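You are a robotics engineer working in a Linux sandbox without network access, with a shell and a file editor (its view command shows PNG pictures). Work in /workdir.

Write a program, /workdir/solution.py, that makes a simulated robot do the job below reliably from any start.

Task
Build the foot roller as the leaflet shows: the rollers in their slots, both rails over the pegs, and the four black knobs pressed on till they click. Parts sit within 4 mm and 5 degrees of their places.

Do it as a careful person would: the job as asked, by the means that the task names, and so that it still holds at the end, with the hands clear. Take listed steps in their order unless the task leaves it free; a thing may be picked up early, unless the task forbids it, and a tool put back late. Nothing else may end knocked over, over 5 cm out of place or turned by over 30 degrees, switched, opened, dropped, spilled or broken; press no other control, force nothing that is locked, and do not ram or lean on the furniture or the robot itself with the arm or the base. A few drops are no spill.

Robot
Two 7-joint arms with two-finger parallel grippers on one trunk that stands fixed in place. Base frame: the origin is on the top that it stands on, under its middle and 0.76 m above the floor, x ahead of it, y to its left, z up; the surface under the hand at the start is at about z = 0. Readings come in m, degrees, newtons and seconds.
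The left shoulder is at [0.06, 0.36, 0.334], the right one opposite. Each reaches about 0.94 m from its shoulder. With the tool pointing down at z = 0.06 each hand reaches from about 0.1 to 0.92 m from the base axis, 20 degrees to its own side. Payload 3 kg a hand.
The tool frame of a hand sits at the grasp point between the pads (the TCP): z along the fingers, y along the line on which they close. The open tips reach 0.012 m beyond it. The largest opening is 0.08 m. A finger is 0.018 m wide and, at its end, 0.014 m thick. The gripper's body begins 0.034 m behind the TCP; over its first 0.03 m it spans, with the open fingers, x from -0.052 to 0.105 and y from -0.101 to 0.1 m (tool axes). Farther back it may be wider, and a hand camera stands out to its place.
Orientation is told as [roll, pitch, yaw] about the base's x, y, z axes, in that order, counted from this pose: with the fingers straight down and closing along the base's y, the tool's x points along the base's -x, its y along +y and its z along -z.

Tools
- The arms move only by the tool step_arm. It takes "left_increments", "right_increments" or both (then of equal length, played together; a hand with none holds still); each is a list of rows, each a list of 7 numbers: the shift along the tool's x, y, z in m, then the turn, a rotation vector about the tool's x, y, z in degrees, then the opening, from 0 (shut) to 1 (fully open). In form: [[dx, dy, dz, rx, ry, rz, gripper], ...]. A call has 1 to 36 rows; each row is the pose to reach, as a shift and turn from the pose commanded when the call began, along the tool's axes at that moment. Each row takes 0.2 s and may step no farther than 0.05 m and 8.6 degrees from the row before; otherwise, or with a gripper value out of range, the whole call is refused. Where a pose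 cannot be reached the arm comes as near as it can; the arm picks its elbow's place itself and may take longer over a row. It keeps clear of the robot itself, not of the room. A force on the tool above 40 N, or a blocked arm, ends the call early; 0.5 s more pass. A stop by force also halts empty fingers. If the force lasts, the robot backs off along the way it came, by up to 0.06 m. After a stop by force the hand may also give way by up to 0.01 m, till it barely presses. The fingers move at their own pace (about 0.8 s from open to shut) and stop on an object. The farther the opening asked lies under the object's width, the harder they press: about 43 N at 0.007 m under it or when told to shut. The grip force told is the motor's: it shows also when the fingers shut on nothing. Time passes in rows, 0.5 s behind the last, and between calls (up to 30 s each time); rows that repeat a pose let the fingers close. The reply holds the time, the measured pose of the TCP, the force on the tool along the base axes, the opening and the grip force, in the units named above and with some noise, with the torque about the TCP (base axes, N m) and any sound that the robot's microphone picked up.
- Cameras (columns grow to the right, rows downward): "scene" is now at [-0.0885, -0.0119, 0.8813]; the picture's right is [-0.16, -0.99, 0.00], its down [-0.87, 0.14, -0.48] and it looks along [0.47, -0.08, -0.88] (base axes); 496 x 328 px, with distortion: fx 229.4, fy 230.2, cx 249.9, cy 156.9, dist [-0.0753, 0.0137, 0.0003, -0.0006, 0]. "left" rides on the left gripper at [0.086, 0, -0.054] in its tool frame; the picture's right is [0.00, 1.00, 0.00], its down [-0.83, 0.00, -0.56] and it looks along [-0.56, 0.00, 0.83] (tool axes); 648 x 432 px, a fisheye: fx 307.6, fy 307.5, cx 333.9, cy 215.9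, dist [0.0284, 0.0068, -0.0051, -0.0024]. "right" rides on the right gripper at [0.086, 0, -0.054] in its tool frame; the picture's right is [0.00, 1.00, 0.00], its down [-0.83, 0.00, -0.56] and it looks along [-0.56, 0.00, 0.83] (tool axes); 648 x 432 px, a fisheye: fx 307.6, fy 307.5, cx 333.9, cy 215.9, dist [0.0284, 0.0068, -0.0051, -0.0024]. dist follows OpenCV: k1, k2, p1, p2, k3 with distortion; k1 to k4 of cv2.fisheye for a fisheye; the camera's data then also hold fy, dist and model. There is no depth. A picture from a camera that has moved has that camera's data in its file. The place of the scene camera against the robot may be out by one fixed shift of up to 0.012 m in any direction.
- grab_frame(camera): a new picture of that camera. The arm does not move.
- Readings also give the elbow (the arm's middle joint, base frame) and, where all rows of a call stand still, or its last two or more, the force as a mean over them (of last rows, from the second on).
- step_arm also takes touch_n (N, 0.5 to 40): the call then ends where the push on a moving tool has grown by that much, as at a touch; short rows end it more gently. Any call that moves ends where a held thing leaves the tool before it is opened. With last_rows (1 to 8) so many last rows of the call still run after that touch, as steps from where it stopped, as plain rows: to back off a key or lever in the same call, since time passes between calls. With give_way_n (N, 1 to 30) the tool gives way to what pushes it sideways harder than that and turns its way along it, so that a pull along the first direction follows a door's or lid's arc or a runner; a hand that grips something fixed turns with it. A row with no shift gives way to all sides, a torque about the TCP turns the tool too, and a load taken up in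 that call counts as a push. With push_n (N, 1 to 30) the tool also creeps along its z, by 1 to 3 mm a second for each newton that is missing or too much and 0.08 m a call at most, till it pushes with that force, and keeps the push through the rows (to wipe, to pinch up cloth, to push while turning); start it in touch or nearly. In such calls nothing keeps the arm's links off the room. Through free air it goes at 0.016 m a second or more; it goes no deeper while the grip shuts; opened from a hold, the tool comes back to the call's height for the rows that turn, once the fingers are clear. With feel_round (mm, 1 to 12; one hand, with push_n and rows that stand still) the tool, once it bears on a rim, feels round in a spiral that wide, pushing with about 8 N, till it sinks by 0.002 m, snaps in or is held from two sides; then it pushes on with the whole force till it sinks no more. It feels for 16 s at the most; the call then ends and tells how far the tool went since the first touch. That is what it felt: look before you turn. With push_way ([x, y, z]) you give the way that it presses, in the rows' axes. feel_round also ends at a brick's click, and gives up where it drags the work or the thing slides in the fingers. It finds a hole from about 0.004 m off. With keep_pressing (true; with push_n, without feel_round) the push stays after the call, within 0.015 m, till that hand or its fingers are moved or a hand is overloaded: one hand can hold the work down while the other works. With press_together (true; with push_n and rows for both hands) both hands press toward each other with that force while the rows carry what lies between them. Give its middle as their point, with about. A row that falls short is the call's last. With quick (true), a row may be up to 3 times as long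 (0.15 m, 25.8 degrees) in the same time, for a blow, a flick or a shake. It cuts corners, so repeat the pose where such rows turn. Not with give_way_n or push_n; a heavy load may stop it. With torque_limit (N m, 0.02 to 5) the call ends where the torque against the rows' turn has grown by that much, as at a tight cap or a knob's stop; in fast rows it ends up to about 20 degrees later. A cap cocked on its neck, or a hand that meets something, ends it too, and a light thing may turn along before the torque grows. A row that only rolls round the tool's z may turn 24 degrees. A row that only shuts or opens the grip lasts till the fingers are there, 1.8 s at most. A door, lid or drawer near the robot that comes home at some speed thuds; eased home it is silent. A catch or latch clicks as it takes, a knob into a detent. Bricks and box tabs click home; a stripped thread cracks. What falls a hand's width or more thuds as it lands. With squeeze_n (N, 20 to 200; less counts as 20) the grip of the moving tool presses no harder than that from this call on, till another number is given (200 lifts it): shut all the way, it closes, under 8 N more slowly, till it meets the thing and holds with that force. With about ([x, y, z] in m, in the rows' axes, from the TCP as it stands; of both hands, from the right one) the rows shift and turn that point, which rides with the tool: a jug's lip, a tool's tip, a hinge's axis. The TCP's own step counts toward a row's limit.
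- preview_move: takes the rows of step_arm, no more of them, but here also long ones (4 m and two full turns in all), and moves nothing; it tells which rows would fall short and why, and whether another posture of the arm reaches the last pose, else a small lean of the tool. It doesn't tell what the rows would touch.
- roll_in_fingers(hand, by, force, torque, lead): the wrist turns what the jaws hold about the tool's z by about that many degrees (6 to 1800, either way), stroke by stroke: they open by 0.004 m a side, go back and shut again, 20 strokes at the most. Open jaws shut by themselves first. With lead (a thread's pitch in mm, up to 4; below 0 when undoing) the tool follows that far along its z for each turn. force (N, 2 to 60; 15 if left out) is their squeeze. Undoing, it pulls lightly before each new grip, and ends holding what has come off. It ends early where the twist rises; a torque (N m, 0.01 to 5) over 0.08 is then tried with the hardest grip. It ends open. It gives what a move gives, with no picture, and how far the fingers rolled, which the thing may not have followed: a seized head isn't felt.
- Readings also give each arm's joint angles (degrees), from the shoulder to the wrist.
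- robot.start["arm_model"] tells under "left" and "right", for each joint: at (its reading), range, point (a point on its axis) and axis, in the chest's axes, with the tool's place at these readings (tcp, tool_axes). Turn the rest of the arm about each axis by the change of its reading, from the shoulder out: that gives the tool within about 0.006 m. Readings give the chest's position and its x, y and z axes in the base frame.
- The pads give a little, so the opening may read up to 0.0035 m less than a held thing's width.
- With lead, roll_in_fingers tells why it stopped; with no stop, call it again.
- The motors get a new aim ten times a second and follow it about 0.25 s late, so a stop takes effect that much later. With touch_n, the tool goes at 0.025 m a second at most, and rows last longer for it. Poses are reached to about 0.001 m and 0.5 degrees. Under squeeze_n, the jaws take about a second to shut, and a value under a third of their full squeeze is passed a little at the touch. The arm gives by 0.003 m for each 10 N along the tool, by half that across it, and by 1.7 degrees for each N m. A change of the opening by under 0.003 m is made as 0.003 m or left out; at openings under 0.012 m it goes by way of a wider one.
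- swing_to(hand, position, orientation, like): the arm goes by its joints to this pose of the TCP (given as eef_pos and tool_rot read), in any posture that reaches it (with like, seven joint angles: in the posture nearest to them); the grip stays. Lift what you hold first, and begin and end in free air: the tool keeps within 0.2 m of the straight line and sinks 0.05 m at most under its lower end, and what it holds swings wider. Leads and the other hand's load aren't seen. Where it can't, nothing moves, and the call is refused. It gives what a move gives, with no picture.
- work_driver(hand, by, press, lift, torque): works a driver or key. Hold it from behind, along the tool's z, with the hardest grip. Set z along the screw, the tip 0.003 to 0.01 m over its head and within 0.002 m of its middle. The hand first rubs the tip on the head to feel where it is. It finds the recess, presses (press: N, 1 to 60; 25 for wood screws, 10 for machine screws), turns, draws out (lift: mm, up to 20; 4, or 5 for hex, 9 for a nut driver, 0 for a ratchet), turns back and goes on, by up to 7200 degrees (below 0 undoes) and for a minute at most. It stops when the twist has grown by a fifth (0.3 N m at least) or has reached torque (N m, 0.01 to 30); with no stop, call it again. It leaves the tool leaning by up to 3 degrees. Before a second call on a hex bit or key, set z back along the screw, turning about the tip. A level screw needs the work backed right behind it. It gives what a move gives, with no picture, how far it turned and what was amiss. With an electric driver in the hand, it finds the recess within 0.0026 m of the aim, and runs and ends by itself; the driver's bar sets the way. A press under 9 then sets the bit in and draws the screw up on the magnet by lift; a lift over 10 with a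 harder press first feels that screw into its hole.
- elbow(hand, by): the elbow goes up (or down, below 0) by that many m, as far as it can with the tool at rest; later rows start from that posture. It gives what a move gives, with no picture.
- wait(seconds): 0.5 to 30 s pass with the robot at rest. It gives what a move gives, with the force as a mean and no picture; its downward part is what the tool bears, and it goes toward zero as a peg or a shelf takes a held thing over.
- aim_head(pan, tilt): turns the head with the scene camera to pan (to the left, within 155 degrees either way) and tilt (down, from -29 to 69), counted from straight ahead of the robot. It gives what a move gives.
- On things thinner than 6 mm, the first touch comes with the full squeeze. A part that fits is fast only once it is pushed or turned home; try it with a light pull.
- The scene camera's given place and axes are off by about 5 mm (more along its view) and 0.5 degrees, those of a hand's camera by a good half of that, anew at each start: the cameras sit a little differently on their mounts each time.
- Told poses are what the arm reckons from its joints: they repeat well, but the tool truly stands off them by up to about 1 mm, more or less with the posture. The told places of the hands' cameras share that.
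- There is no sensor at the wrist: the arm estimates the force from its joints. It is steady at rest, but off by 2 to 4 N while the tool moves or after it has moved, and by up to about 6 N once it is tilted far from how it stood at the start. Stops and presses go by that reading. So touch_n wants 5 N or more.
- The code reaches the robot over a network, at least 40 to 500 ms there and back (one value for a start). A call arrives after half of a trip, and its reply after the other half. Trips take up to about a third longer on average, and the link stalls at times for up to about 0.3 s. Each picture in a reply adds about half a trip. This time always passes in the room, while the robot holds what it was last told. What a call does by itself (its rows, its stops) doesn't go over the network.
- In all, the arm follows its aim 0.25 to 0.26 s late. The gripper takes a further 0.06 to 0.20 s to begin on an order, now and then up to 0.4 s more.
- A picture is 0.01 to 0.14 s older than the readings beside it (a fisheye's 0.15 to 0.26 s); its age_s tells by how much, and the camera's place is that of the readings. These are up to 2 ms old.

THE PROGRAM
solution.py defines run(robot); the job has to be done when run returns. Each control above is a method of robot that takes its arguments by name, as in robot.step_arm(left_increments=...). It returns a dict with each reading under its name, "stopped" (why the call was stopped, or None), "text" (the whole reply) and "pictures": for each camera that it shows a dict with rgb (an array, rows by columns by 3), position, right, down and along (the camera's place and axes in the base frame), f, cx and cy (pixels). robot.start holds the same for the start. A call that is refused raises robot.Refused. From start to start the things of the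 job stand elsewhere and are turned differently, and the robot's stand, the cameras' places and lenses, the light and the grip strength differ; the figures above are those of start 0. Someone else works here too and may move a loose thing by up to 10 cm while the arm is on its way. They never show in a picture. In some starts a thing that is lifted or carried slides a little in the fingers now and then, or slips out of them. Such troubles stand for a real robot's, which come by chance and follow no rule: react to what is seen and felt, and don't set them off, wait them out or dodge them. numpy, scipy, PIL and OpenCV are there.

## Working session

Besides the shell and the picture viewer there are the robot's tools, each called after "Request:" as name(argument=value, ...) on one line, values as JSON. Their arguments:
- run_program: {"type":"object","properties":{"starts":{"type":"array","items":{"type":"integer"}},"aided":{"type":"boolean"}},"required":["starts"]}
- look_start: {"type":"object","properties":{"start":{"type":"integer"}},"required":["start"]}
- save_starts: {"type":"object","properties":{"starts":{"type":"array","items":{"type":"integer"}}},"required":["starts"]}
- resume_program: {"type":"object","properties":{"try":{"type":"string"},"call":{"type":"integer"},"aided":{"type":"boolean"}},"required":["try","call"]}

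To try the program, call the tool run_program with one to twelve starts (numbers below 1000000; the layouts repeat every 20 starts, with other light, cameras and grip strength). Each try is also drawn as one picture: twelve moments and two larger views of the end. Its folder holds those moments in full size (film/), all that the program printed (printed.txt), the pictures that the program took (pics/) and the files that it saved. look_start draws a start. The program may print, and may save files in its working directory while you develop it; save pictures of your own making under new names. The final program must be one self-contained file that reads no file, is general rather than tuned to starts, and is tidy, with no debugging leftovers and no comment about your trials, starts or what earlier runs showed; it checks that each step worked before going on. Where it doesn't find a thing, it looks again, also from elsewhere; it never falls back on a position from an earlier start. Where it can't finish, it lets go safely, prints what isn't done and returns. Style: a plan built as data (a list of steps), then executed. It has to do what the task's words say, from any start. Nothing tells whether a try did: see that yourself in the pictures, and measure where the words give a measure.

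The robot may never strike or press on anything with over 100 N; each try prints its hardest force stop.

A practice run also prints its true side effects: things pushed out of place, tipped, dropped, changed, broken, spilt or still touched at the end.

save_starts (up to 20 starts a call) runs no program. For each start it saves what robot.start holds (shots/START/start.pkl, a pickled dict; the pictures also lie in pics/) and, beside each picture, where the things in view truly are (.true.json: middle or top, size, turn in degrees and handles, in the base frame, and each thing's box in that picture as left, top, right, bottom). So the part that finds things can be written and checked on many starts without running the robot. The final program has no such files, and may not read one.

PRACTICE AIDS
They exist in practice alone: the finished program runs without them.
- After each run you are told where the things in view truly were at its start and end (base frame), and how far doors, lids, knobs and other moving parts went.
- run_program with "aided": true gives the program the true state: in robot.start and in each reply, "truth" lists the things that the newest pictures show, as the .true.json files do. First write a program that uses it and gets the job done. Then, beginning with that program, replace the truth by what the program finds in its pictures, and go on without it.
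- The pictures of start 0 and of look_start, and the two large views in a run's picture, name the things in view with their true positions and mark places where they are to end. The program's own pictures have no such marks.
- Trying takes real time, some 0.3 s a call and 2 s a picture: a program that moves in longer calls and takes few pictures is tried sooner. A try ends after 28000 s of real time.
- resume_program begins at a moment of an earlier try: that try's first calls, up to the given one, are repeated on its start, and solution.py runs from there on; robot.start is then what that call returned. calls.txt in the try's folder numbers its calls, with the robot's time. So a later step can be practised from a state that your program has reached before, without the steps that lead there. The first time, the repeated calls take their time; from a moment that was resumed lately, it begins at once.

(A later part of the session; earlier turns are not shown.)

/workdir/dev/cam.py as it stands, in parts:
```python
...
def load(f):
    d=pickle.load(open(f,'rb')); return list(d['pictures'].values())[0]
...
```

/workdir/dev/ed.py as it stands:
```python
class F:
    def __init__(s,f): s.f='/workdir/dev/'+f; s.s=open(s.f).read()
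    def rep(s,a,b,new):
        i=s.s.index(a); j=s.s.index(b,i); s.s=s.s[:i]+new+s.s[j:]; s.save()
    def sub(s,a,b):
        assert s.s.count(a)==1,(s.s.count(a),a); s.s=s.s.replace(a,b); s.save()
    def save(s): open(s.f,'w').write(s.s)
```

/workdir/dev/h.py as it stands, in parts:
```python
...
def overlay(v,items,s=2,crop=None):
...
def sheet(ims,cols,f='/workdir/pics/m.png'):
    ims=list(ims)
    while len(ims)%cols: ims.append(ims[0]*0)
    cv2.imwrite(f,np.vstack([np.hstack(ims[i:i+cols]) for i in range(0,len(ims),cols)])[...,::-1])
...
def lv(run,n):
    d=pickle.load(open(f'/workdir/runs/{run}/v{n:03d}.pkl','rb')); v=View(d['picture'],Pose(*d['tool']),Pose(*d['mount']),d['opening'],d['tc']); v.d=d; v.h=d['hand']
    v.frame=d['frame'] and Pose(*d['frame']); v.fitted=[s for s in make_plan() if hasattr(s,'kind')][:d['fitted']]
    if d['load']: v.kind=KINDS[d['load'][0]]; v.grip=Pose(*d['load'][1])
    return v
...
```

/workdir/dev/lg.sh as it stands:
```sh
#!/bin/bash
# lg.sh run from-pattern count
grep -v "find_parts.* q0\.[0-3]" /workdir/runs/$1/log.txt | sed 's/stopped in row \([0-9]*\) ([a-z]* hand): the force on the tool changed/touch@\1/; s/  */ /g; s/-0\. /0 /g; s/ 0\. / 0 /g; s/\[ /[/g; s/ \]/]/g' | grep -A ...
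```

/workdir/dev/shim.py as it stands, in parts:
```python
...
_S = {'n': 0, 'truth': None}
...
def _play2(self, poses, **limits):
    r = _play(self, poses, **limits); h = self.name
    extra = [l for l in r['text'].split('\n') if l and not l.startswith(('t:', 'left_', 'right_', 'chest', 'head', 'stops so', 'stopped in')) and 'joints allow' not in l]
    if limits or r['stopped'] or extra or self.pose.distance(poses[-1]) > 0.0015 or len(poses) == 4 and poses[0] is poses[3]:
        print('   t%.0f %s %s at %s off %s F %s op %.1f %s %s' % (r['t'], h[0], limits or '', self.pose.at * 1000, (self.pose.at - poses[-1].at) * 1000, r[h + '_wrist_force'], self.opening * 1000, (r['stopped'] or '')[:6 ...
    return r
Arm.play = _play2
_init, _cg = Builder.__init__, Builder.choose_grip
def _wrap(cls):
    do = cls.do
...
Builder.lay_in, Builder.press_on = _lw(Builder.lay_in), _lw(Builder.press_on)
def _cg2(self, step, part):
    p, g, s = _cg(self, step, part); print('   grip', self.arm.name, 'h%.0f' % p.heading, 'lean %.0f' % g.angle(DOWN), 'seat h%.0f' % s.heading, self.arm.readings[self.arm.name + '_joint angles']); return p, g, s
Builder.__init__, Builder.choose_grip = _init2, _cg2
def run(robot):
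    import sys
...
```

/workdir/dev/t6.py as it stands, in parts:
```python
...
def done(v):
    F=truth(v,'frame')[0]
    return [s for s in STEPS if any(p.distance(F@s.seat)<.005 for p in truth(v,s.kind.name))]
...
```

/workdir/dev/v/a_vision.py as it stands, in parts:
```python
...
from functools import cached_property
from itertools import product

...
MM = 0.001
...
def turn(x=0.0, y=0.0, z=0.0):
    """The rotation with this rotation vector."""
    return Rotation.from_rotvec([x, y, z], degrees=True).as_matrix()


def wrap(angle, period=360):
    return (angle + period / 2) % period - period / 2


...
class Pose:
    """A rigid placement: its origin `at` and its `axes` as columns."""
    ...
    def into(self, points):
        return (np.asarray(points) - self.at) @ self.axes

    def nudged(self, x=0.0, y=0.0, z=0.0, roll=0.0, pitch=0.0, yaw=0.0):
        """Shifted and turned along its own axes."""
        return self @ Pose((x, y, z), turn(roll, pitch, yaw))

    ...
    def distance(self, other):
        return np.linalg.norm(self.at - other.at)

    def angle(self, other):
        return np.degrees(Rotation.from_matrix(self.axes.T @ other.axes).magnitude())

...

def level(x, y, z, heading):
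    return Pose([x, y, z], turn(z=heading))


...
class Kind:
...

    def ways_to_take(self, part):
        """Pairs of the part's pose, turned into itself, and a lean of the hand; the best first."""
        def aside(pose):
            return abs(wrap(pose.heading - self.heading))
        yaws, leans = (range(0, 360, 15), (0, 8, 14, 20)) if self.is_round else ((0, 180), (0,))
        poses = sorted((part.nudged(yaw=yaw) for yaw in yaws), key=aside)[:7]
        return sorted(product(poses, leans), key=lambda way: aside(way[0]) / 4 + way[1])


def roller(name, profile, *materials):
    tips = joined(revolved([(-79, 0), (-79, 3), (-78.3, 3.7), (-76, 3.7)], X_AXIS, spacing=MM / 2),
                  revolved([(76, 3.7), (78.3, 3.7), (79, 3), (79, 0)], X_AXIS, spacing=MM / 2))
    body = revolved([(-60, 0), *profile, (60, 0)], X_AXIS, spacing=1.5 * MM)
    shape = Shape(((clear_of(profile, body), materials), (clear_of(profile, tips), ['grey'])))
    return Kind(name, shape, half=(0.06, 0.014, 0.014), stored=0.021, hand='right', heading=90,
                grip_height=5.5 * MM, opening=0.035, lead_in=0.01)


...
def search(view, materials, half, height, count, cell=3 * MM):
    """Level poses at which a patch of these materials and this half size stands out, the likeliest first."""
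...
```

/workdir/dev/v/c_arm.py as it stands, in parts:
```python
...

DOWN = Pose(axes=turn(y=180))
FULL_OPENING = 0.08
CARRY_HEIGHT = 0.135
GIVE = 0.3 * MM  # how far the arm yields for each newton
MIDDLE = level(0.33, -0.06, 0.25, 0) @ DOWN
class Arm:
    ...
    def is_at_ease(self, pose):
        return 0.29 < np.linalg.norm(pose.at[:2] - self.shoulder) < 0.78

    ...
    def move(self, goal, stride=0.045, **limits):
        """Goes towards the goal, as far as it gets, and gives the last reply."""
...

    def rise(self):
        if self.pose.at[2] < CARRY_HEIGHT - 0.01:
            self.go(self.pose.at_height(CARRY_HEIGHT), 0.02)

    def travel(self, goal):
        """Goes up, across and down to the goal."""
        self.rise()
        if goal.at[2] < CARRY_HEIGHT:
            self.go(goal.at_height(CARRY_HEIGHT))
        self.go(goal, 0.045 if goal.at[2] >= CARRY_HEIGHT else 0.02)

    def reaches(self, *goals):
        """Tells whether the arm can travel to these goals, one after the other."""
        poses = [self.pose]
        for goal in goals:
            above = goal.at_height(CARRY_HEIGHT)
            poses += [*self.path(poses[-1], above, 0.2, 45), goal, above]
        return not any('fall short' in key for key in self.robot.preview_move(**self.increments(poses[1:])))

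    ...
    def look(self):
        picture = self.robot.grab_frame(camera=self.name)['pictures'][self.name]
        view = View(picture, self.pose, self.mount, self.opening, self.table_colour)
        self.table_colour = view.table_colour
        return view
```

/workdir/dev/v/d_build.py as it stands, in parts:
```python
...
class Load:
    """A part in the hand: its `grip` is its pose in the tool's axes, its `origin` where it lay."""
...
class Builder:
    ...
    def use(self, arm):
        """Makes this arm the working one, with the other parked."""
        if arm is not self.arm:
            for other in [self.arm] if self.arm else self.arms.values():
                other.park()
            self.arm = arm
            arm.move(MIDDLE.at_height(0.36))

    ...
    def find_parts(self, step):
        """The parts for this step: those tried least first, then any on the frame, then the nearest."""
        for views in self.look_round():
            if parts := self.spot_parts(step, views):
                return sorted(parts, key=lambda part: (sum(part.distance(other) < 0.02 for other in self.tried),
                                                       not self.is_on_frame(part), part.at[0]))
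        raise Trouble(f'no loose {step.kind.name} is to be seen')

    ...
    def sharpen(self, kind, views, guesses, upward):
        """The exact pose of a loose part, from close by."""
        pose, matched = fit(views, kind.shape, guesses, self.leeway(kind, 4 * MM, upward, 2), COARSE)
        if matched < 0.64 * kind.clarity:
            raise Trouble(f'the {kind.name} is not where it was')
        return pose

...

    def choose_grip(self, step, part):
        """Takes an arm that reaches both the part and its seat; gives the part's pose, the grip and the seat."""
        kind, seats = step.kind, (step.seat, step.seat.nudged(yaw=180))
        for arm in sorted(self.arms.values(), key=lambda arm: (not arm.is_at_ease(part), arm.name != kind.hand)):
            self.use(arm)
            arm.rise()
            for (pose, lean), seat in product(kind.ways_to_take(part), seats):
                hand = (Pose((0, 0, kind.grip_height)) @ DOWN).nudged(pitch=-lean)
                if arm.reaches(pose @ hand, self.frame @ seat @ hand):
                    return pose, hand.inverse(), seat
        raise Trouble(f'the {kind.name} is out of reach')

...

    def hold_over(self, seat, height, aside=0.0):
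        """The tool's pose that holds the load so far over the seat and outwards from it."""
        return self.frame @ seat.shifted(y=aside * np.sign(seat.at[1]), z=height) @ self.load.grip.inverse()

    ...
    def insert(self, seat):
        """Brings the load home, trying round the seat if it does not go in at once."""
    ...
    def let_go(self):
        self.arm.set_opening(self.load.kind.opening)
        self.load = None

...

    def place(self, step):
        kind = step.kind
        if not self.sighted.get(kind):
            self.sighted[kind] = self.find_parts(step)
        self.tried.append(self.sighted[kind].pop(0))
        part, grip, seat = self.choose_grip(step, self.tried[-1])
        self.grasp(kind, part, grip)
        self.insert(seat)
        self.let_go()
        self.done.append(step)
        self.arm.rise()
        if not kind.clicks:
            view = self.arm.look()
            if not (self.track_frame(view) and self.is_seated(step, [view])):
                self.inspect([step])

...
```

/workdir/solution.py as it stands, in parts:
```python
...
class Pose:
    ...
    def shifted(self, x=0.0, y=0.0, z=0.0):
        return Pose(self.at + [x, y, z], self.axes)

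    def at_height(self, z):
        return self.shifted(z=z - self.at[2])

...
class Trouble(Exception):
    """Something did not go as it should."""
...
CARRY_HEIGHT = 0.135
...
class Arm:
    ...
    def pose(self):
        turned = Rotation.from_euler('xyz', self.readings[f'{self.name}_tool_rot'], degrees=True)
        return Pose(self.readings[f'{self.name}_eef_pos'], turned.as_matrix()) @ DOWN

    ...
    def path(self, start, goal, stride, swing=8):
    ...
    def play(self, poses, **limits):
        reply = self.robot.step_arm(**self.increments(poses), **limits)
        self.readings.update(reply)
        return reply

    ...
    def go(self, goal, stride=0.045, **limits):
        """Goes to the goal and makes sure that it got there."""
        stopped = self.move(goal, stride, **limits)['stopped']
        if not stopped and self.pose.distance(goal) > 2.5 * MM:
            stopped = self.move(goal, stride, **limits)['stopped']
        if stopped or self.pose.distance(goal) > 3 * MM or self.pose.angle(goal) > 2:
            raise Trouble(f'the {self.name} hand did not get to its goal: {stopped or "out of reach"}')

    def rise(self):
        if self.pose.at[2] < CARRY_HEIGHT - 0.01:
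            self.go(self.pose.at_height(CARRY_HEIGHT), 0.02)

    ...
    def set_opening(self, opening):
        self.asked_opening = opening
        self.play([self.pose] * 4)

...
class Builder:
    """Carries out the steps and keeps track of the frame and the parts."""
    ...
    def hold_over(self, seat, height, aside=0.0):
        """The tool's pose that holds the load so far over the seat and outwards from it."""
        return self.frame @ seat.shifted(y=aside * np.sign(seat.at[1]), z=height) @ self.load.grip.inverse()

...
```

```bash
cd /workdir/dev; cat > inj.py <<'E'

# ---- drop test (development only): lets go of some parts on the way, to practise the recovery
_lu = Builder.line_up
def _lu2(self, seat):
    key = (self.load.kind.name, tuple(seat.at)); arm = self.arm
    rng = _S.setdefault('rng', np.random.default_rng(int(abs(self.robot.start['pictures']['scene']['rgb'].astype(int).sum()))))
    if key not in _S.setdefault('seen', set()):
        _S['seen'].add(key)
        if rng.random() < DROP_P:
            if rng.random() < LIFT_P:
                arm.go(arm.pose.shifted(z=rng.uniform(0.03, 0.08)), 0.02)
            else:
                arm.rise(); path = arm.path(arm.pose, self.hold_over(seat, 0).at_height(CARRY_HEIGHT), 0.045)[:20]
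                arm.play(path[:rng.integers(1, len(path) + 1)])
            arm.set_opening(self.load.kind.opening); arm.set_opening(0)
            raise Trouble(f'TEST DROP at {arm.pose.at * 1000}')
    return _lu(self, seat)
Builder.line_up = _lu2
DROP_P, LIFT_P = 0.35, 0.7
E
cat v/[a-y]_*.py shim.py inj.py > ../solution.py; python -m py_compile ../solution.py
```

```text
(no output)
```

Request:
run_program(starts=[80,81,82,83,85,88], aided=true)

```text
start 80: the program ran to its end; ended at 702 s after 421 calls; force stops 0; side effects: none; picture: runs/018_start80/film.png
truly, at the start (base frame, m): foot roller frame middle [0.322, -0.035, 0.034], turned -94.0 degrees; ribbed roller middle [0.316, 0.194, 0.021], turned -4.0 degrees; knobbly roller middle [0.223, 0.201, 0.021], turned -4.0 degrees; beaded roller middle [0.27, 0.197, 0.021], turned -4.0 degrees; beaded roller middle [0.41, 0.187, 0.021], turned -4.0 degrees; knobbly roller middle [0.459, 0.183, 0.021], turned 176.0 degrees; ribbed roller middle [0.365, 0.19, 0.021], turned 176.0 degrees; keeper rail middle [0.338, -0.197, 0.021], turned -93.0 degrees; keeper rail middle [0.335, -0.251, 0.021], turned -93.0 degrees; press knob middle [0.242, -0.309, 0.014], turned -93.0 degrees; press knob middle [0.302, -0.313, 0.014], turned -93.0 degrees; press knob middle [0.361, -0.316, 0.014], turned -93.0 degrees; press knob middle [0.421, -0.319, 0.014], turned -93.0 degrees; foot roller leaflet middle [0.657, -0.065, 0.133], turned -86.0 degrees; table box left latch middle [0.287, -0.427, 0.119], turned to 148.0 degrees (shut 0.0, open 150.0); left foot roller parts tray middle [0.341, 0.192, 0.013], turned -94.0 degrees
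truly, at the end (base frame, m): foot roller frame middle [0.318, -0.035, 0.034], turned -94.0 degrees; ribbed roller middle [0.428, -0.044, 0.038], turned -4.0 degrees; knobbly roller middle [0.253, -0.031, 0.038], turned 176.0 degrees; beaded roller middle [0.341, -0.036, 0.038], turned -4.0 degrees; beaded roller middle [0.297, -0.035, 0.038], turned -4.0 degrees; knobbly roller middle [0.384, -0.041, 0.038], turned -4.0 degrees; ribbed roller middle [0.209, -0.028, 0.038], turned 176.0 degrees; keeper rail middle [0.313, -0.107, 0.049], turned -94.0 degrees; keeper rail middle [0.324, 0.036, 0.049], turned -94.0 degrees; press knob middle [0.401, -0.113, 0.065], turned 27.0 degrees; press knob middle [0.226, -0.101, 0.065], turned 173.0 degrees; press knob middle [0.411, 0.031, 0.065], turned -11.0 degrees; press knob middle [0.236, 0.043, 0.065], turned 173.0 degrees
truly, parts that move: table box left latch turns from 0 (shut) to 150 (open) degrees: 148 at the start, 148 to 148 on the way, 148 at the end; table box carry handle turns from 0 (shut) to 92 (open) degrees: -0 at the start, -0 to -0 on the way, -0 at the end
the beaded roller at -22, +0 mm on the frame: TEST DROP at [268.9 199.   61.8]
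the ribbed roller at -110, +0 mm on the frame: TEST DROP at [315.7 195.9  78.3]
the rail at +0, -72 mm on the frame: TEST DROP at [ 335.  -251.5   87.5]
the knob at -88, -72 mm on the frame: TEST DROP at [ 241.7 -309.8   84.2]
the knob at -88, +72 mm on the frame: TEST DROP at [ 360.7 -316.2   94.8]
the knob at +88, +72 mm on the frame: TEST DROP at [ 360.  -316.    60.2] 
end t 702.0 views 96

start 81: the program ran to its end; ended at 366 s after 240 calls; force stops 0; side effects: none; picture: runs/018_start81/film.png
truly, at the start (base frame, m): foot roller frame middle [0.391, -0.018, 0.034], turned -89.0 degrees; ribbed roller middle [0.367, 0.207, 0.021], turned -4.0 degrees; knobbly roller middle [0.273, 0.213, 0.021], turned -4.0 degrees; beaded roller middle [0.32, 0.21, 0.021], turned -4.0 degrees; beaded roller middle [0.461, 0.201, 0.021], turned -4.0 degrees; knobbly roller middle [0.51, 0.197, 0.021], turned 176.0 degrees; ribbed roller middle [0.416, 0.204, 0.021], turned 176.0 degrees; keeper rail middle [0.375, -0.192, 0.021], turned -94.0 degrees; keeper rail middle [0.372, -0.246, 0.021], turned -94.0 degrees; press knob middle [0.278, -0.303, 0.014], turned -94.0 degrees; press knob middle [0.338, -0.306, 0.014], turned -94.0 degrees; press knob middle [0.397, -0.31, 0.014], turned -94.0 degrees; press knob middle [0.457, -0.314, 0.014], turned -94.0 degrees; table box left latch middle [0.337, -0.427, 0.119], turned to 148.0 degrees (shut 0.0, open 150.0); foot roller leaflet middle [0.714, -0.06, 0.133], turned -93.0 degrees; right foot roller parts tray middle [0.371, -0.249, 0.008], turned -94.0 degrees
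truly, at the end (base frame, m): foot roller frame middle [0.391, -0.018, 0.034], turned -89.0 degrees; ribbed roller middle [0.282, -0.02, 0.038], turned 1.0 degrees; knobbly roller middle [0.326, -0.019, 0.038], turned -179.0 degrees; beaded roller middle [0.37, -0.02, 0.038], turned 1.0 degrees; beaded roller middle [0.412, -0.017, 0.038], turned 1.0 degrees; knobbly roller middle [0.456, -0.017, 0.038], turned 1.0 degrees; ribbed roller middle [0.501, -0.017, 0.038], turned -179.0 degrees; keeper rail middle [0.376, -0.193, 0.021], turned -94.0 degrees; keeper rail middle [0.383, -0.168, 0.021], turned -92.0 degrees; press knob middle [0.278, -0.303, 0.014], turned -94.0 degrees; press knob middle [0.338, -0.306, 0.014], turned -94.0 degrees; press knob middle [0.397, -0.31, 0.014], turned -94.0 degrees; press knob middle [0.457, -0.314, 0.014], turned -94.0 degrees; table box left latch middle [0.337, -0.427, 0.119], turned to 148.0 degrees (shut 0.0, open 150.0)
truly, parts that move: table box left latch turns from 0 (shut) to 150 (open) degrees: 148 at the start, 148 to 148 on the way, 148 at the end
the beaded roller at +22, +0 mm on the frame: TEST DROP at [460.8 202.2  80.1]
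the rail at +0, -72 mm on the frame: TEST DROP at [ 382.1 -167.9  134.9]
the rail at +0, -72 mm on the frame: the fingers met something on their way to the rail
the rail at +0, -72 mm on the frame: the fingers met something on their way to the rail
the rail at +0, -72 mm on the frame: the fingers met something on their way to the rail
not done: the rail at +0, -72 mm on the frame
not done: the rail at +0, +72 mm on the frame
not done: the knob at -88, -72 mm on the frame
not done: the knob at -88, +72 mm on the frame
not done: the knob at +88, -72 mm on the frame
not done: the knob at +88, +72 mm on the frame
not done: inspecting the foot roller 
end t 365.6 views 64

start 82: the program ran to its end; ended at 230 s after 119 calls; force stops 5, the hardest at 51 N; side effects: none; picture: runs/018_start82/film.png
truly, at the start (base frame, m): foot roller frame middle [0.357, -0.029, 0.034], turned -82.0 degrees; ribbed roller middle [0.361, 0.195, 0.021], turned -1.0 degrees; knobbly roller middle [0.267, 0.196, 0.021], turned -1.0 degrees; beaded roller middle [0.314, 0.195, 0.021], turned -1.0 degrees; beaded roller middle [0.455, 0.194, 0.021], turned -1.0 degrees; knobbly roller middle [0.504, 0.193, 0.021], turned 179.0 degrees; ribbed roller middle [0.41, 0.194, 0.021], turned 179.0 degrees; keeper rail middle [0.383, -0.199, 0.021], turned -86.0 degrees; keeper rail middle [0.387, -0.253, 0.021], turned -86.0 degrees; press knob middle [0.302, -0.322, 0.014], turned -86.0 degrees; press knob middle [0.362, -0.318, 0.014], turned -86.0 degrees; press knob middle [0.422, -0.314, 0.014], turned -86.0 degrees; press knob middle [0.481, -0.31, 0.014], turned -86.0 degrees; foot roller leaflet middle [0.693, -0.005, 0.133], turned -99.0 degrees; table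 box left latch middle [0.337, -0.427, 0.119], turned to 148.0 degrees (shut 0.0, open 150.0); right foot roller parts tray middle [0.387, -0.256, 0.008], turned -86.0 degrees
truly, at the end (base frame, m): foot roller frame middle [0.356, -0.029, 0.034], turned -82.0 degrees; ribbed roller middle [0.36, 0.195, 0.021], turned -1.0 degrees; knobbly roller middle [0.266, 0.196, 0.021], turned -1.0 degrees; beaded roller middle [0.259, 0.064, 0.014], turned -82.0 degrees; beaded roller middle [0.335, -0.032, 0.038], turned 8.0 degrees; knobbly roller middle [0.503, 0.193, 0.021], turned 179.0 degrees; ribbed roller middle [0.408, 0.194, 0.021], turned 179.0 degrees; keeper rail middle [0.383, -0.199, 0.021], turned -86.0 degrees; keeper rail middle [0.387, -0.253, 0.021], turned -86.0 degrees; press knob middle [0.302, -0.322, 0.014], turned -86.0 degrees; press knob middle [0.362, -0.318, 0.014], turned -86.0 degrees; press knob middle [0.422, -0.314, 0.014], turned -86.0 degrees; press knob middle [0.481, -0.31, 0.014], turned -86.0 degrees; table box left latch middle [0.337, -0.427, 0.119], turned to 148.0 degrees (shut 0.0, open 150.0)
truly, parts that move: table box left latch turns from 0 (shut) to 150 (open) degrees: 148 at the start, 148 to 148 on the way, 148 at the end
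the beaded roller at -22, +0 mm on the frame: TEST DROP at [324.2  81.3 134.8]
the beaded roller at -22, +0 mm on the frame: the right hand did not get to its goal: stopped in row 5 (right hand): the force on the tool passed its limit at 40 N (the readings are from after the sto
the beaded roller at +22, +0 mm on the frame: the right hand did not get to its goal: stopped in row 5 (right hand): the force on the tool passed its limit at 40 N (the readings are from after the sto
the beaded roller at +22, +0 mm on the frame: the right hand did not get to its goal: stopped in row 6 (right hand): the force on the tool passed its limit at 51 N (the readings are from after the sto
the beaded roller at +22, +0 mm on the frame: the right hand did not get to its goal: stopped in row 6 (right hand): the force on the tool passed its limit at 49 N (the readings are from after the sto
the beaded roller at +22, +0 mm on the frame: the right hand did not get to its goal: stopped in row 5 (right hand): the force on the tool passed its limit at 40 N (the readings are from after the sto
not done: the beaded roller at +22, +0 mm on the frame
not done: the knobbly roller at -66, +0 mm on the frame
not done: the knobbly roller at +66, +0 mm on the frame
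not done: the ribbed roller at -110, +0 mm on the frame
not done: the ribbed roller at +110, +0 mm on the frame
not done: inspecting the rollers
not done: the rail at +0, -72 mm on the frame
not done: the rail at +0, +72 mm on the frame
not done: the knob at -88, -72 mm on the frame
not done: the knob at -88, +72 mm on the frame
not done: the knob at +88, -72 mm on the frame
not done: the knob at +88, +72 mm on the frame
not done: inspecting the foot roller 
end t 230.1 views 33

start 83: the program ran to its end; ended at 708 s after 397 calls; force stops 0; side effects: none; picture: runs/018_start83/film.png
truly, at the start (base frame, m): foot roller frame middle [0.323, -0.048, 0.034], turned -92.0 degrees; ribbed roller middle [0.307, 0.19, 0.021], turned 11.0 degrees; knobbly roller middle [0.215, 0.172, 0.021], turned 11.0 degrees; beaded roller middle [0.261, 0.181, 0.021], turned 11.0 degrees; beaded roller middle [0.4, 0.208, 0.021], turned 11.0 degrees; knobbly roller middle [0.447, 0.217, 0.021], turned -169.0 degrees; ribbed roller middle [0.355, 0.199, 0.021], turned -169.0 degrees; keeper rail middle [0.34, -0.196, 0.021], turned -90.0 degrees; keeper rail middle [0.34, -0.25, 0.021], turned -90.0 degrees; press knob middle [0.25, -0.313, 0.014], turned -90.0 degrees; press knob middle [0.31, -0.313, 0.014], turned -90.0 degrees; press knob middle [0.37, -0.313, 0.014], turned -90.0 degrees; press knob middle [0.43, -0.313, 0.014], turned -90.0 degrees; table box left latch middle [0.287, -0.427, 0.119], turned to 148.0 degrees (shut 0.0, open 150.0); right foot roller parts tray middle [0.34, -0.253, 0.008], turned -90.0 degrees; foot roller leaflet middle [0.661, -0.084, 0.133], turned -96.0 degrees
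truly, at the end (base frame, m): foot roller frame middle [0.32, -0.046, 0.034], turned -92.0 degrees; ribbed roller middle [0.43, -0.049, 0.038], turned -2.0 degrees; knobbly roller middle [0.254, -0.044, 0.038], turned 178.0 degrees; beaded roller middle [0.297, -0.045, 0.038], turned -2.0 degrees; beaded roller middle [0.342, -0.047, 0.038], turned 178.0 degrees; knobbly roller middle [0.385, -0.047, 0.038], turned -2.0 degrees; ribbed roller middle [0.209, -0.042, 0.038], turned 178.0 degrees; keeper rail middle [0.322, 0.026, 0.049], turned -91.0 degrees; keeper rail middle [0.318, -0.117, 0.049], turned -92.0 degrees; press knob middle [0.23, -0.115, 0.065], turned -165.0 degrees; press knob middle [0.41, 0.024, 0.065], turned 0.0 degrees; press knob middle [0.234, 0.029, 0.065], turned -152.0 degrees; press knob middle [0.406, -0.12, 0.065], turned -2.0 degrees
truly, parts that move: table box left latch turns from 0 (shut) to 150 (open) degrees: 148 at the start, 148 to 148 on the way, 148 at the end; table box carry handle turns from 0 (shut) to 92 (open) degrees: -0 at the start, -0 to -0 on the way, -0 at the end
the beaded roller at +22, +0 mm on the frame: TEST DROP at [398.2 209.2  91.4]
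the knobbly roller at +66, +0 mm on the frame: TEST DROP at [388.2 -48.2 134. ]
the ribbed roller at -110, +0 mm on the frame: TEST DROP at [304.2 189.8  68.6]
the ribbed roller at +110, +0 mm on the frame: TEST DROP at [305.2 189.4  60.8]
the rail at +0, -72 mm on the frame: TEST DROP at [ 340.3 -195.3   75.7]
the knob at -88, +72 mm on the frame: TEST DROP at [ 309.8 -312.3   80.9] 
end t 707.6 views 91

start 85: the program ran to its end; ended at 583 s after 405 calls; force stops 0; side effects: none; picture: runs/018_start85/film.png
truly, at the start (base frame, m): foot roller frame middle [0.324, -0.036, 0.034], turned -85.0 degrees; ribbed roller middle [0.322, 0.194, 0.021], turned 7.0 degrees; knobbly roller middle [0.229, 0.183, 0.021], turned 7.0 degrees; beaded roller middle [0.276, 0.189, 0.021], turned 7.0 degrees; beaded roller middle [0.416, 0.205, 0.021], turned 7.0 degrees; knobbly roller middle [0.464, 0.211, 0.021], turned -173.0 degrees; ribbed roller middle [0.371, 0.2, 0.021], turned -173.0 degrees; keeper rail middle [0.329, -0.201, 0.021], turned -91.0 degrees; keeper rail middle [0.328, -0.255, 0.021], turned -91.0 degrees; press knob middle [0.236, -0.316, 0.014], turned -91.0 degrees; press knob middle [0.296, -0.317, 0.014], turned -91.0 degrees; press knob middle [0.356, -0.319, 0.014], turned -91.0 degrees; press knob middle [0.416, -0.32, 0.014], turned -91.0 degrees; foot roller leaflet middle [0.638, 0.008, 0.133], turned -88.0 degrees; table box left latch middle [0.287, -0.427, 0.119], turned to 148.0 degrees (shut 0.0, open 150.0); right foot roller parts tray middle [0.328, -0.258, 0.008], turned -91.0 degrees
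truly, at the end (base frame, m): foot roller frame middle [0.322, -0.035, 0.034], turned -85.0 degrees; ribbed roller middle [0.212, -0.044, 0.038], turned 5.0 degrees; knobbly roller middle [0.257, -0.041, 0.038], turned -175.0 degrees; beaded roller middle [0.301, -0.038, 0.038], turned 5.0 degrees; beaded roller middle [0.344, -0.034, 0.038], turned 4.0 degrees; knobbly roller middle [0.388, -0.031, 0.038], turned 5.0 degrees; ribbed roller middle [0.432, -0.027, 0.038], turned -175.0 degrees; keeper rail middle [0.328, -0.107, 0.049], turned -85.0 degrees; keeper rail middle [0.317, 0.036, 0.049], turned -86.0 degrees; press knob middle [0.24, -0.114, 0.065], turned -147.0 degrees; press knob middle [0.229, 0.03, 0.065], turned -177.0 degrees; press knob middle [0.416, -0.1, 0.065], turned 4.0 degrees; press knob middle [0.43, -0.326, 0.013], turned -116.0 degrees
truly, parts that move: table box left latch turns from 0 (shut) to 150 (open) degrees: 148 at the start, 148 to 148 on the way, 148 at the end; table box carry handle turns from 0 (shut) to 92 (open) degrees: -0 at the start, -0 to -0 on the way, -0 at the end
the beaded roller at +22, +0 mm on the frame: TEST DROP at [415.7 205.5  87.9]
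the knobbly roller at +66, +0 mm on the frame: TEST DROP at [462.6 212.5  63.2]
the rail at +0, -72 mm on the frame: TEST DROP at [ 327.8 -254.2  101. ]
the rail at +0, +72 mm on the frame: TEST DROP at [ 328.7 -254.3   95.5]
the knob at +88, +72 mm on the frame: TEST DROP at [ 415.7 -318.6   96.9]
the knob at +88, +72 mm on the frame: the knob is not where it was
the knob at +88, +72 mm on the frame: the knob is not where it was
the knob at +88, +72 mm on the frame: the knob is not where it was
not done: the knob at +88, +72 mm on the frame
not done: inspecting the foot roller 
end t 582.7 views 96

start 88: the program ran to its end; ended at 390 s after 211 calls; force stops 2, the hardest at 40 N; side effects: none; picture: runs/018_start88/film.png
truly, at the start (base frame, m): foot roller frame middle [0.315, -0.047, 0.034], turned -87.0 degrees; ribbed roller middle [0.333, 0.19, 0.021], turned 0.0 degrees; knobbly roller middle [0.239, 0.189, 0.021], turned 0.0 degrees; beaded roller middle [0.286, 0.19, 0.021], turned 0.0 degrees; beaded roller middle [0.427, 0.19, 0.021], turned 0.0 degrees; knobbly roller middle [0.475, 0.191, 0.021], turned -180.0 degrees; ribbed roller middle [0.381, 0.19, 0.021], turned -180.0 degrees; keeper rail middle [0.34, -0.196, 0.021], turned -90.0 degrees; keeper rail middle [0.34, -0.25, 0.021], turned -90.0 degrees; press knob middle [0.25, -0.313, 0.014], turned -90.0 degrees; press knob middle [0.31, -0.313, 0.014], turned -90.0 degrees; press knob middle [0.37, -0.313, 0.014], turned -90.0 degrees; press knob middle [0.43, -0.313, 0.014], turned -90.0 degrees; table box left latch middle [0.287, -0.427, 0.119], turned to 148.0 degrees (shut 0.0, open 150.0); foot roller leaflet middle [0.652, -0.071, 0.133], turned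 -88.0 degrees; left foot roller parts tray middle [0.357, 0.19, 0.013], turned -90.0 degrees
truly, at the end (base frame, m): foot roller frame middle [0.315, -0.047, 0.034], turned -87.0 degrees; ribbed roller middle [0.541, -0.022, 0.014], turned -1.0 degrees; knobbly roller middle [0.381, -0.044, 0.038], turned 4.0 degrees; beaded roller middle [0.293, -0.048, 0.038], turned 3.0 degrees; beaded roller middle [0.336, -0.046, 0.038], turned 3.0 degrees; knobbly roller middle [0.25, -0.05, 0.038], turned -177.0 degrees; ribbed roller middle [0.206, -0.054, 0.038], turned -177.0 degrees; keeper rail middle [0.34, -0.196, 0.021], turned -90.0 degrees; keeper rail middle [0.34, -0.25, 0.021], turned -90.0 degrees; press knob middle [0.25, -0.313, 0.014], turned -90.0 degrees; press knob middle [0.31, -0.313, 0.014], turned -90.0 degrees; press knob middle [0.37, -0.313, 0.014], turned -90.0 degrees; press knob middle [0.43, -0.313, 0.014], turned -90.0 degrees
truly, parts that move: table box left latch turns from 0 (shut) to 150 (open) degrees: 148 at the start, 148 to 148 on the way, 148 at the end; table box carry handle turns from 0 (shut) to 92 (open) degrees: -0 at the start, -0 to -0 on the way, -0 at the end
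the knobbly roller at -66, +0 mm on the frame: TEST DROP at [238.6 189.8  78.4]
the ribbed roller at -110, +0 mm on the frame: TEST DROP at [332.7 190.4  81.4]
the ribbed roller at +110, +0 mm on the frame: TEST DROP at [409.9  -1.4 136.4]
the ribbed roller at +110, +0 mm on the frame: the right hand did not get to its goal: stopped in row 3 (right hand): the force on the tool passed its limit at 40 N (the readings are from after the st
the ribbed roller at +110, +0 mm on the frame: the ribbed roller is not where it was
the ribbed roller at +110, +0 mm on the frame: the right hand did not get to its goal: stopped in row 4 (right hand): the force on the tool passed its limit at 40 N (the readings are from after the st
not done: the ribbed roller at +110, +0 mm on the frame
not done: inspecting the rollers
not done: the rail at +0, -72 mm on the frame
not done: the rail at +0, +72 mm on the frame
not done: the knob at -88, -72 mm on the frame
not done: the knob at -88, +72 mm on the frame
not done: the knob at +88, -72 mm on the frame
not done: the knob at +88, +72 mm on the frame
not done: inspecting the foot roller 
end t 389.5 views 55
```

```bash
cd /workdir/dev; python - <<'E'
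from ed import F
f=F('v/a_vision.py')
f.rep("    def ways_to_take(self, part):","\n\ndef roller(", '''    def ways_to_take(self, part):
        """Pairs of the part's pose, turned into itself, and the hand's pose on the part; the best first."""
        if self.is_round:
            turns, shifts, leans = range(-45, 46, 15), [0], (0, 8, 14, 20)
            part = part.nudged(yaw=self.heading - part.heading)
        else:
            turns, shifts, leans = (0, 180), (0, 48, -48), [0]
            part = part.nudged(yaw=180 * (abs(wrap(self.heading - part.heading)) > 90))
        ways = sorted(product(turns, shifts, leans), key=lambda way: abs(way[0]) / 4 + abs(way[1]) + way[2])
        return [(part.nudged(yaw=yaw), (Pose((shift * MM, 0, self.grip_height)) @ DOWN).nudged(pitch=-lean))
                for yaw, shift, lean in ways]
''')
f.sub('''def level(x, y, z, heading):''','''DOWN = Pose(axes=turn(y=180))


def level(x, y, z, heading):''')
f.sub("from itertools import product","from itertools import islice, product")
f=F('v/c_arm.py')
f.sub("DOWN = Pose(axes=turn(y=180))\n","")
f.sub('''    def rise(self):''','''    def creep(self, goal, stride=4 * MM):
        """Goes towards the goal, stopping at a touch, and tells whether it got there."""
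        self.move(goal, stride, touch_n=10)
        return self.pose.distance(goal) < 3 * MM

    def rise(self):''')
f=F('v/d_build.py')
f.rep("    def choose_grip(","    def hold_over(", '''    def grips(self, step, part):
        """Gives the grips with which the working arm reaches both the part and its seat, changing arms if need be."""
        kind, seats = step.kind, (step.seat, step.seat.nudged(yaw=180))
        for arm in sorted(self.arms.values(), key=lambda arm: (not arm.is_at_ease(part), arm.name != kind.hand)):
            self.use(arm)
            for pose, hand in kind.ways_to_take(part):
                arm.rise()
                if seat := next((seat for seat in seats if arm.reaches(pose @ hand, self.frame @ seat @ hand)), None):
                    yield pose, hand, seat

    def grasp(self, kind, part, hand):
        """Looks at the part twice on the way down and closes the fingers on it; tells whether the way was free."""
        arm = self.arm
        arm.asked_opening = kind.opening
        arm.travel((part @ hand).at_height(CARRY_HEIGHT))
        far = arm.look()
        part = self.sharpen(kind, [far], [part.nudged(x * MM) for x in (0, -6, 6)], MM)
        if not arm.creep((part @ hand).shifted(z=0.035), 0.01):
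            return False
        part = self.sharpen(kind, [far, arm.look()], [part], 3 * MM)
        if not all(arm.creep((part @ hand).shifted(z=height)) for height in (0.02, 0)):
            return False
        arm.set_opening(0)
        if abs(arm.opening - 2 * kind.half[1]) > 5 * MM:
            arm.set_opening(kind.opening)
            raise Trouble(f'the fingers missed the {kind.name}')
        self.load = Load(kind, Pose(arm.pose.into(part.at) * (1, 0, 1), hand.axes.T), part)
        return True

    def take(self, step):
        """Takes a part for this step and gives its seat, turned the way that suits the grip."""
        kind = step.kind
        if not self.sighted.get(kind):
            self.sighted[kind] = self.find_parts(step)
        self.tried.append(self.sighted[kind].pop(0))
        for part, hand, seat in islice(self.grips(step, self.tried[-1]), 6):
            if self.grasp(kind, part, hand):
                return seat
        raise Trouble(f'no hand gets at the {kind.name}')

''')
f.rep("    def place(self, step):","        self.let_go()\n        self.done.append", '''    def place(self, step):
        self.insert(self.take(step))
''')
f.sub("        if not kind.clicks:\n            view","        if not step.kind.clicks:\n            view")
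f=F('shim.py')
f.sub("Builder.choose_grip\ndef _wrap","Builder.grips\ndef _wrap")
f.rep("def _cg2(","Builder.__init__, Builder.choose_grip",'''def _cg2(self, step, part):
    for p, g, s in _cg(self, step, part):
        print('   grip', self.arm.name, 'h%.0f' % p.heading, 'lean %.0f' % g.angle(DOWN), 'seat h%.0f' % s.heading, 'shift %.0f' % (g.at[0] * 1000), self.arm.readings[self.arm.name + '_joint angles']); yield p, g, s
''')
f.sub("Builder.__init__, Builder.choose_grip =","Builder.__init__, Builder.grips =")
f.sub("    if limits or r['stopped'] or extra","    if (limits and limits.get('touch_n') != 10) or r['stopped'] or extra")
E
./mk.sh dev; for s in 81 82 85 88; do grep -n "TEST DROP" ../runs/018_start$s/log.txt | tail -1; grep -A1 "TEST DROP" ../runs/018_start$s/log.txt | tail -1 | cut -c1-60; done; ./lg.sh 018_start82 "TEST DROP" 28 210 | grep -v "q0\.[0-5]"
```

```text
1110 ../solution.py
133:the rail at +0, -72 mm on the frame: TEST DROP at [ 382.1 -167.9  134.9]
   t298 l  at [ 382.1 -167.9  134.9] off [0. 0. 0.] F [0.3, 
20:the beaded roller at -22, +0 mm on the frame: TEST DROP at [324.2  81.3 134.8]
   t108 r  at [324.2  81.3 134.8] off [0. 0. 0.] F [0.8, 1.1
246:the knob at +88, +72 mm on the frame: TEST DROP at [ 415.7 -318.6   96.9]
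   t510 l  at [ 415.6 -318.6   96.9] off [-0.1  0.   0. ] F 
122:the ribbed roller at +110, +0 mm on the frame: TEST DROP at [409.9  -1.4 136.4]
   t336 r  at [409.9  -1.4 136.3] off [ 0.   0.  -0.1] F [1.
the beaded roller at -22, +0 mm on the frame: TEST DROP at [324.2 81.3 134.8]
 t108 r at [324.2 81.3 134.8] off [0. 0 0.] F [0.8, 1.1, -0.9] op 35.0 
STEP the beaded roller at -22, +0 mm on the frame t 107.7
 v16 spot_frame frame q0.92 at [357.1 -28.7 1.] h7.9 d [4. -1.2 1.] [0 0.1 0.7] err [0.1 0.3 1.] -0.1
 v16 spot_parts beaded roller q0.95 at [456.7 194.6 20.4] h-90.3 d [5.4 -1.3 -0.6] [0 0.8 -0.3] err [1.7 0.6 -0.6] 0.7
 v16 spot_parts beaded roller q0.97 at [258.9 62.9 16.6] h8.0 d [2. 0.7 -4.4] [0 -0.3 0.6] err [-0.1 -1.1 2.6] 0.0
 grip right h8 lean 0 seat h90 [-11.6, -55.6, 56.8, 143.4, 44.7, 79.4, 18.9]
 v17 sharpen beaded roller q0.86 at [259.4 63.5 13.9] h7.9 d [0.5 0.5 -2.7] [0 0.6 -0.2] err [0.4 -0.5 -0.1] -0.1
 t122 r at [259.3 63.4 79.] off [-0.1 -0.1 24.6] F [0.3, 0.0, -0.6] op 35.0 stopped in row 5 (right hand): the force on the tool passed 
the beaded roller at -22, +0 mm on the frame: the right hand did not get to its goal: stopped in row 5 (right hand): the force on the tool passed its limit at 40 N (the readings are from after the stop); the co
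STEP the beaded roller at -22, +0 mm on the frame t 123.1
 v19 spot_frame frame q0.92 at [357. -29. 0.4] h8.0 d [3.2 -4.7 0.4] [0 0.1 -1.7] err [0 0 0.4] -0.0
 v19 spot_parts beaded roller q0.93 at [454.6 197.4 14.5] h89.3 d [0.4 0.4 -6.5] [0 -1.2 1.7] err [-0.4 3.4 -6.5] 0.3
 v19 spot_parts beaded roller q0.85 at [260.8 61.3 19.1] h7.9 d [3.7 -1.2 -1.9] [0 -0.3 0.5] err [1.8 -2.7 5.1] -0.1
 grip right h89 lean 0 seat h90 [4.0, -15.6, 37.3, 132.5, 10.6, 60.5, -145.0]
 v20 sharpen beaded roller q0.76 at [454.9 194.9 17.7] h89.3 d [-2.5 -0.4 3.3] [0 -0.1 0] err [-0.1 0.9 -3.3] 0.3
 v21 sharpen beaded roller q0.73 at [455. 193.9 20.9] h89.3 d [-0.9 -0.1 3.2] [0 1.1 -0.1] err [0 -0.1 -0.1] 0.3
 t145 r {'touch_n': 10} at [454.4 194.3 26.1] off [-0.6 0.4 -0.3] F [0.4, 1.0, 0.6] op 35.0 
 t147 r at [454.4 194.3 26.1] off [0. 0 0.] F [0.0, 0.6, 0.3] op 26.8 
 v22 measure_grip beaded roller q0.85 at [334.9 -30.6 73.3] h98.0 d [0.5 0 -0.2] [0. 0.3 0.1] err [-0.1 1.4 -0.7] 1.0
 v22 track_frame frame q0.89 at [356.7 -28.5 0] h7.9 d [-0.2 0.6 0] [0 0.1 -0.1] err [-0.3 0.5 0] -0.1
 t160 r {'touch_n': 8} at [335.6 -30.9 43.4] off [0.5 0 7.4] F [1.1, 2.3, 0.6] op 26.8 stopped in row 10 (right hand): the force on the tool change 
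 lower True beaded roller [0.7 0.6 0]
 t162 r at [335.3 -31.4 43.3] off [-0.3 -0.5 -0.1] F [1.0, 1.7, 0.9] op 34.8 
 v23 track_frame frame q0.87 at [357. -28.9 0] h7.9 d [0.2 -0.5 0] [0 0 0.] err [0 0.1 0] -0.1
 v23 is_seated beaded roller q0.98 at [335.7 -31. 37.9] h97.8 d [0.8 -0.6 -0.1] [0 -0.2 -0.2] err [-0.3 0 -0.1] -0.2
STEP the beaded roller at +22, +0 mm on the frame t 164.1
```

```bash
cd /workdir/dev; python - <<'E'
import cv2,glob,numpy as np
ims=[]
for s in (81,82,85,88):
    f=sorted(glob.glob(f'/workdir/runs/018_start{s}/film/*'))
    print(f[-3:])
E
cat > t36.py <<'E'
from h import *
import re
ims=[]
for s in (81,82,85,88):
    L=open(f'../runs/018_start{s}/log.txt').read(); i=L.rindex('TEST DROP'); n=int(re.search(r'v(\d+) spot_frame',L[i:]).group(1)); print(s,n)
    ims.append(overlay(lv(f'018_start{s}',n),[],s=1))
sheet(ims,2)
E
python t36.py
```

```text
['/workdir/runs/018_start81/film/09_260s.png', '/workdir/runs/018_start81/film/10_327s.png', '/workdir/runs/018_start81/film/11_366s.png']
['/workdir/runs/018_start82/film/09_183s.png', '/workdir/runs/018_start82/film/10_205s.png', '/workdir/runs/018_start82/film/11_230s.png']
['/workdir/runs/018_start85/film/09_388s.png', '/workdir/runs/018_start85/film/10_488s.png', '/workdir/runs/018_start85/film/11_583s.png']
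['/workdir/runs/018_start88/film/09_266s.png', '/workdir/runs/018_start88/film/10_334s.png', '/workdir/runs/018_start88/film/11_390s.png']
81 52
82 16
85 83
88 48
```

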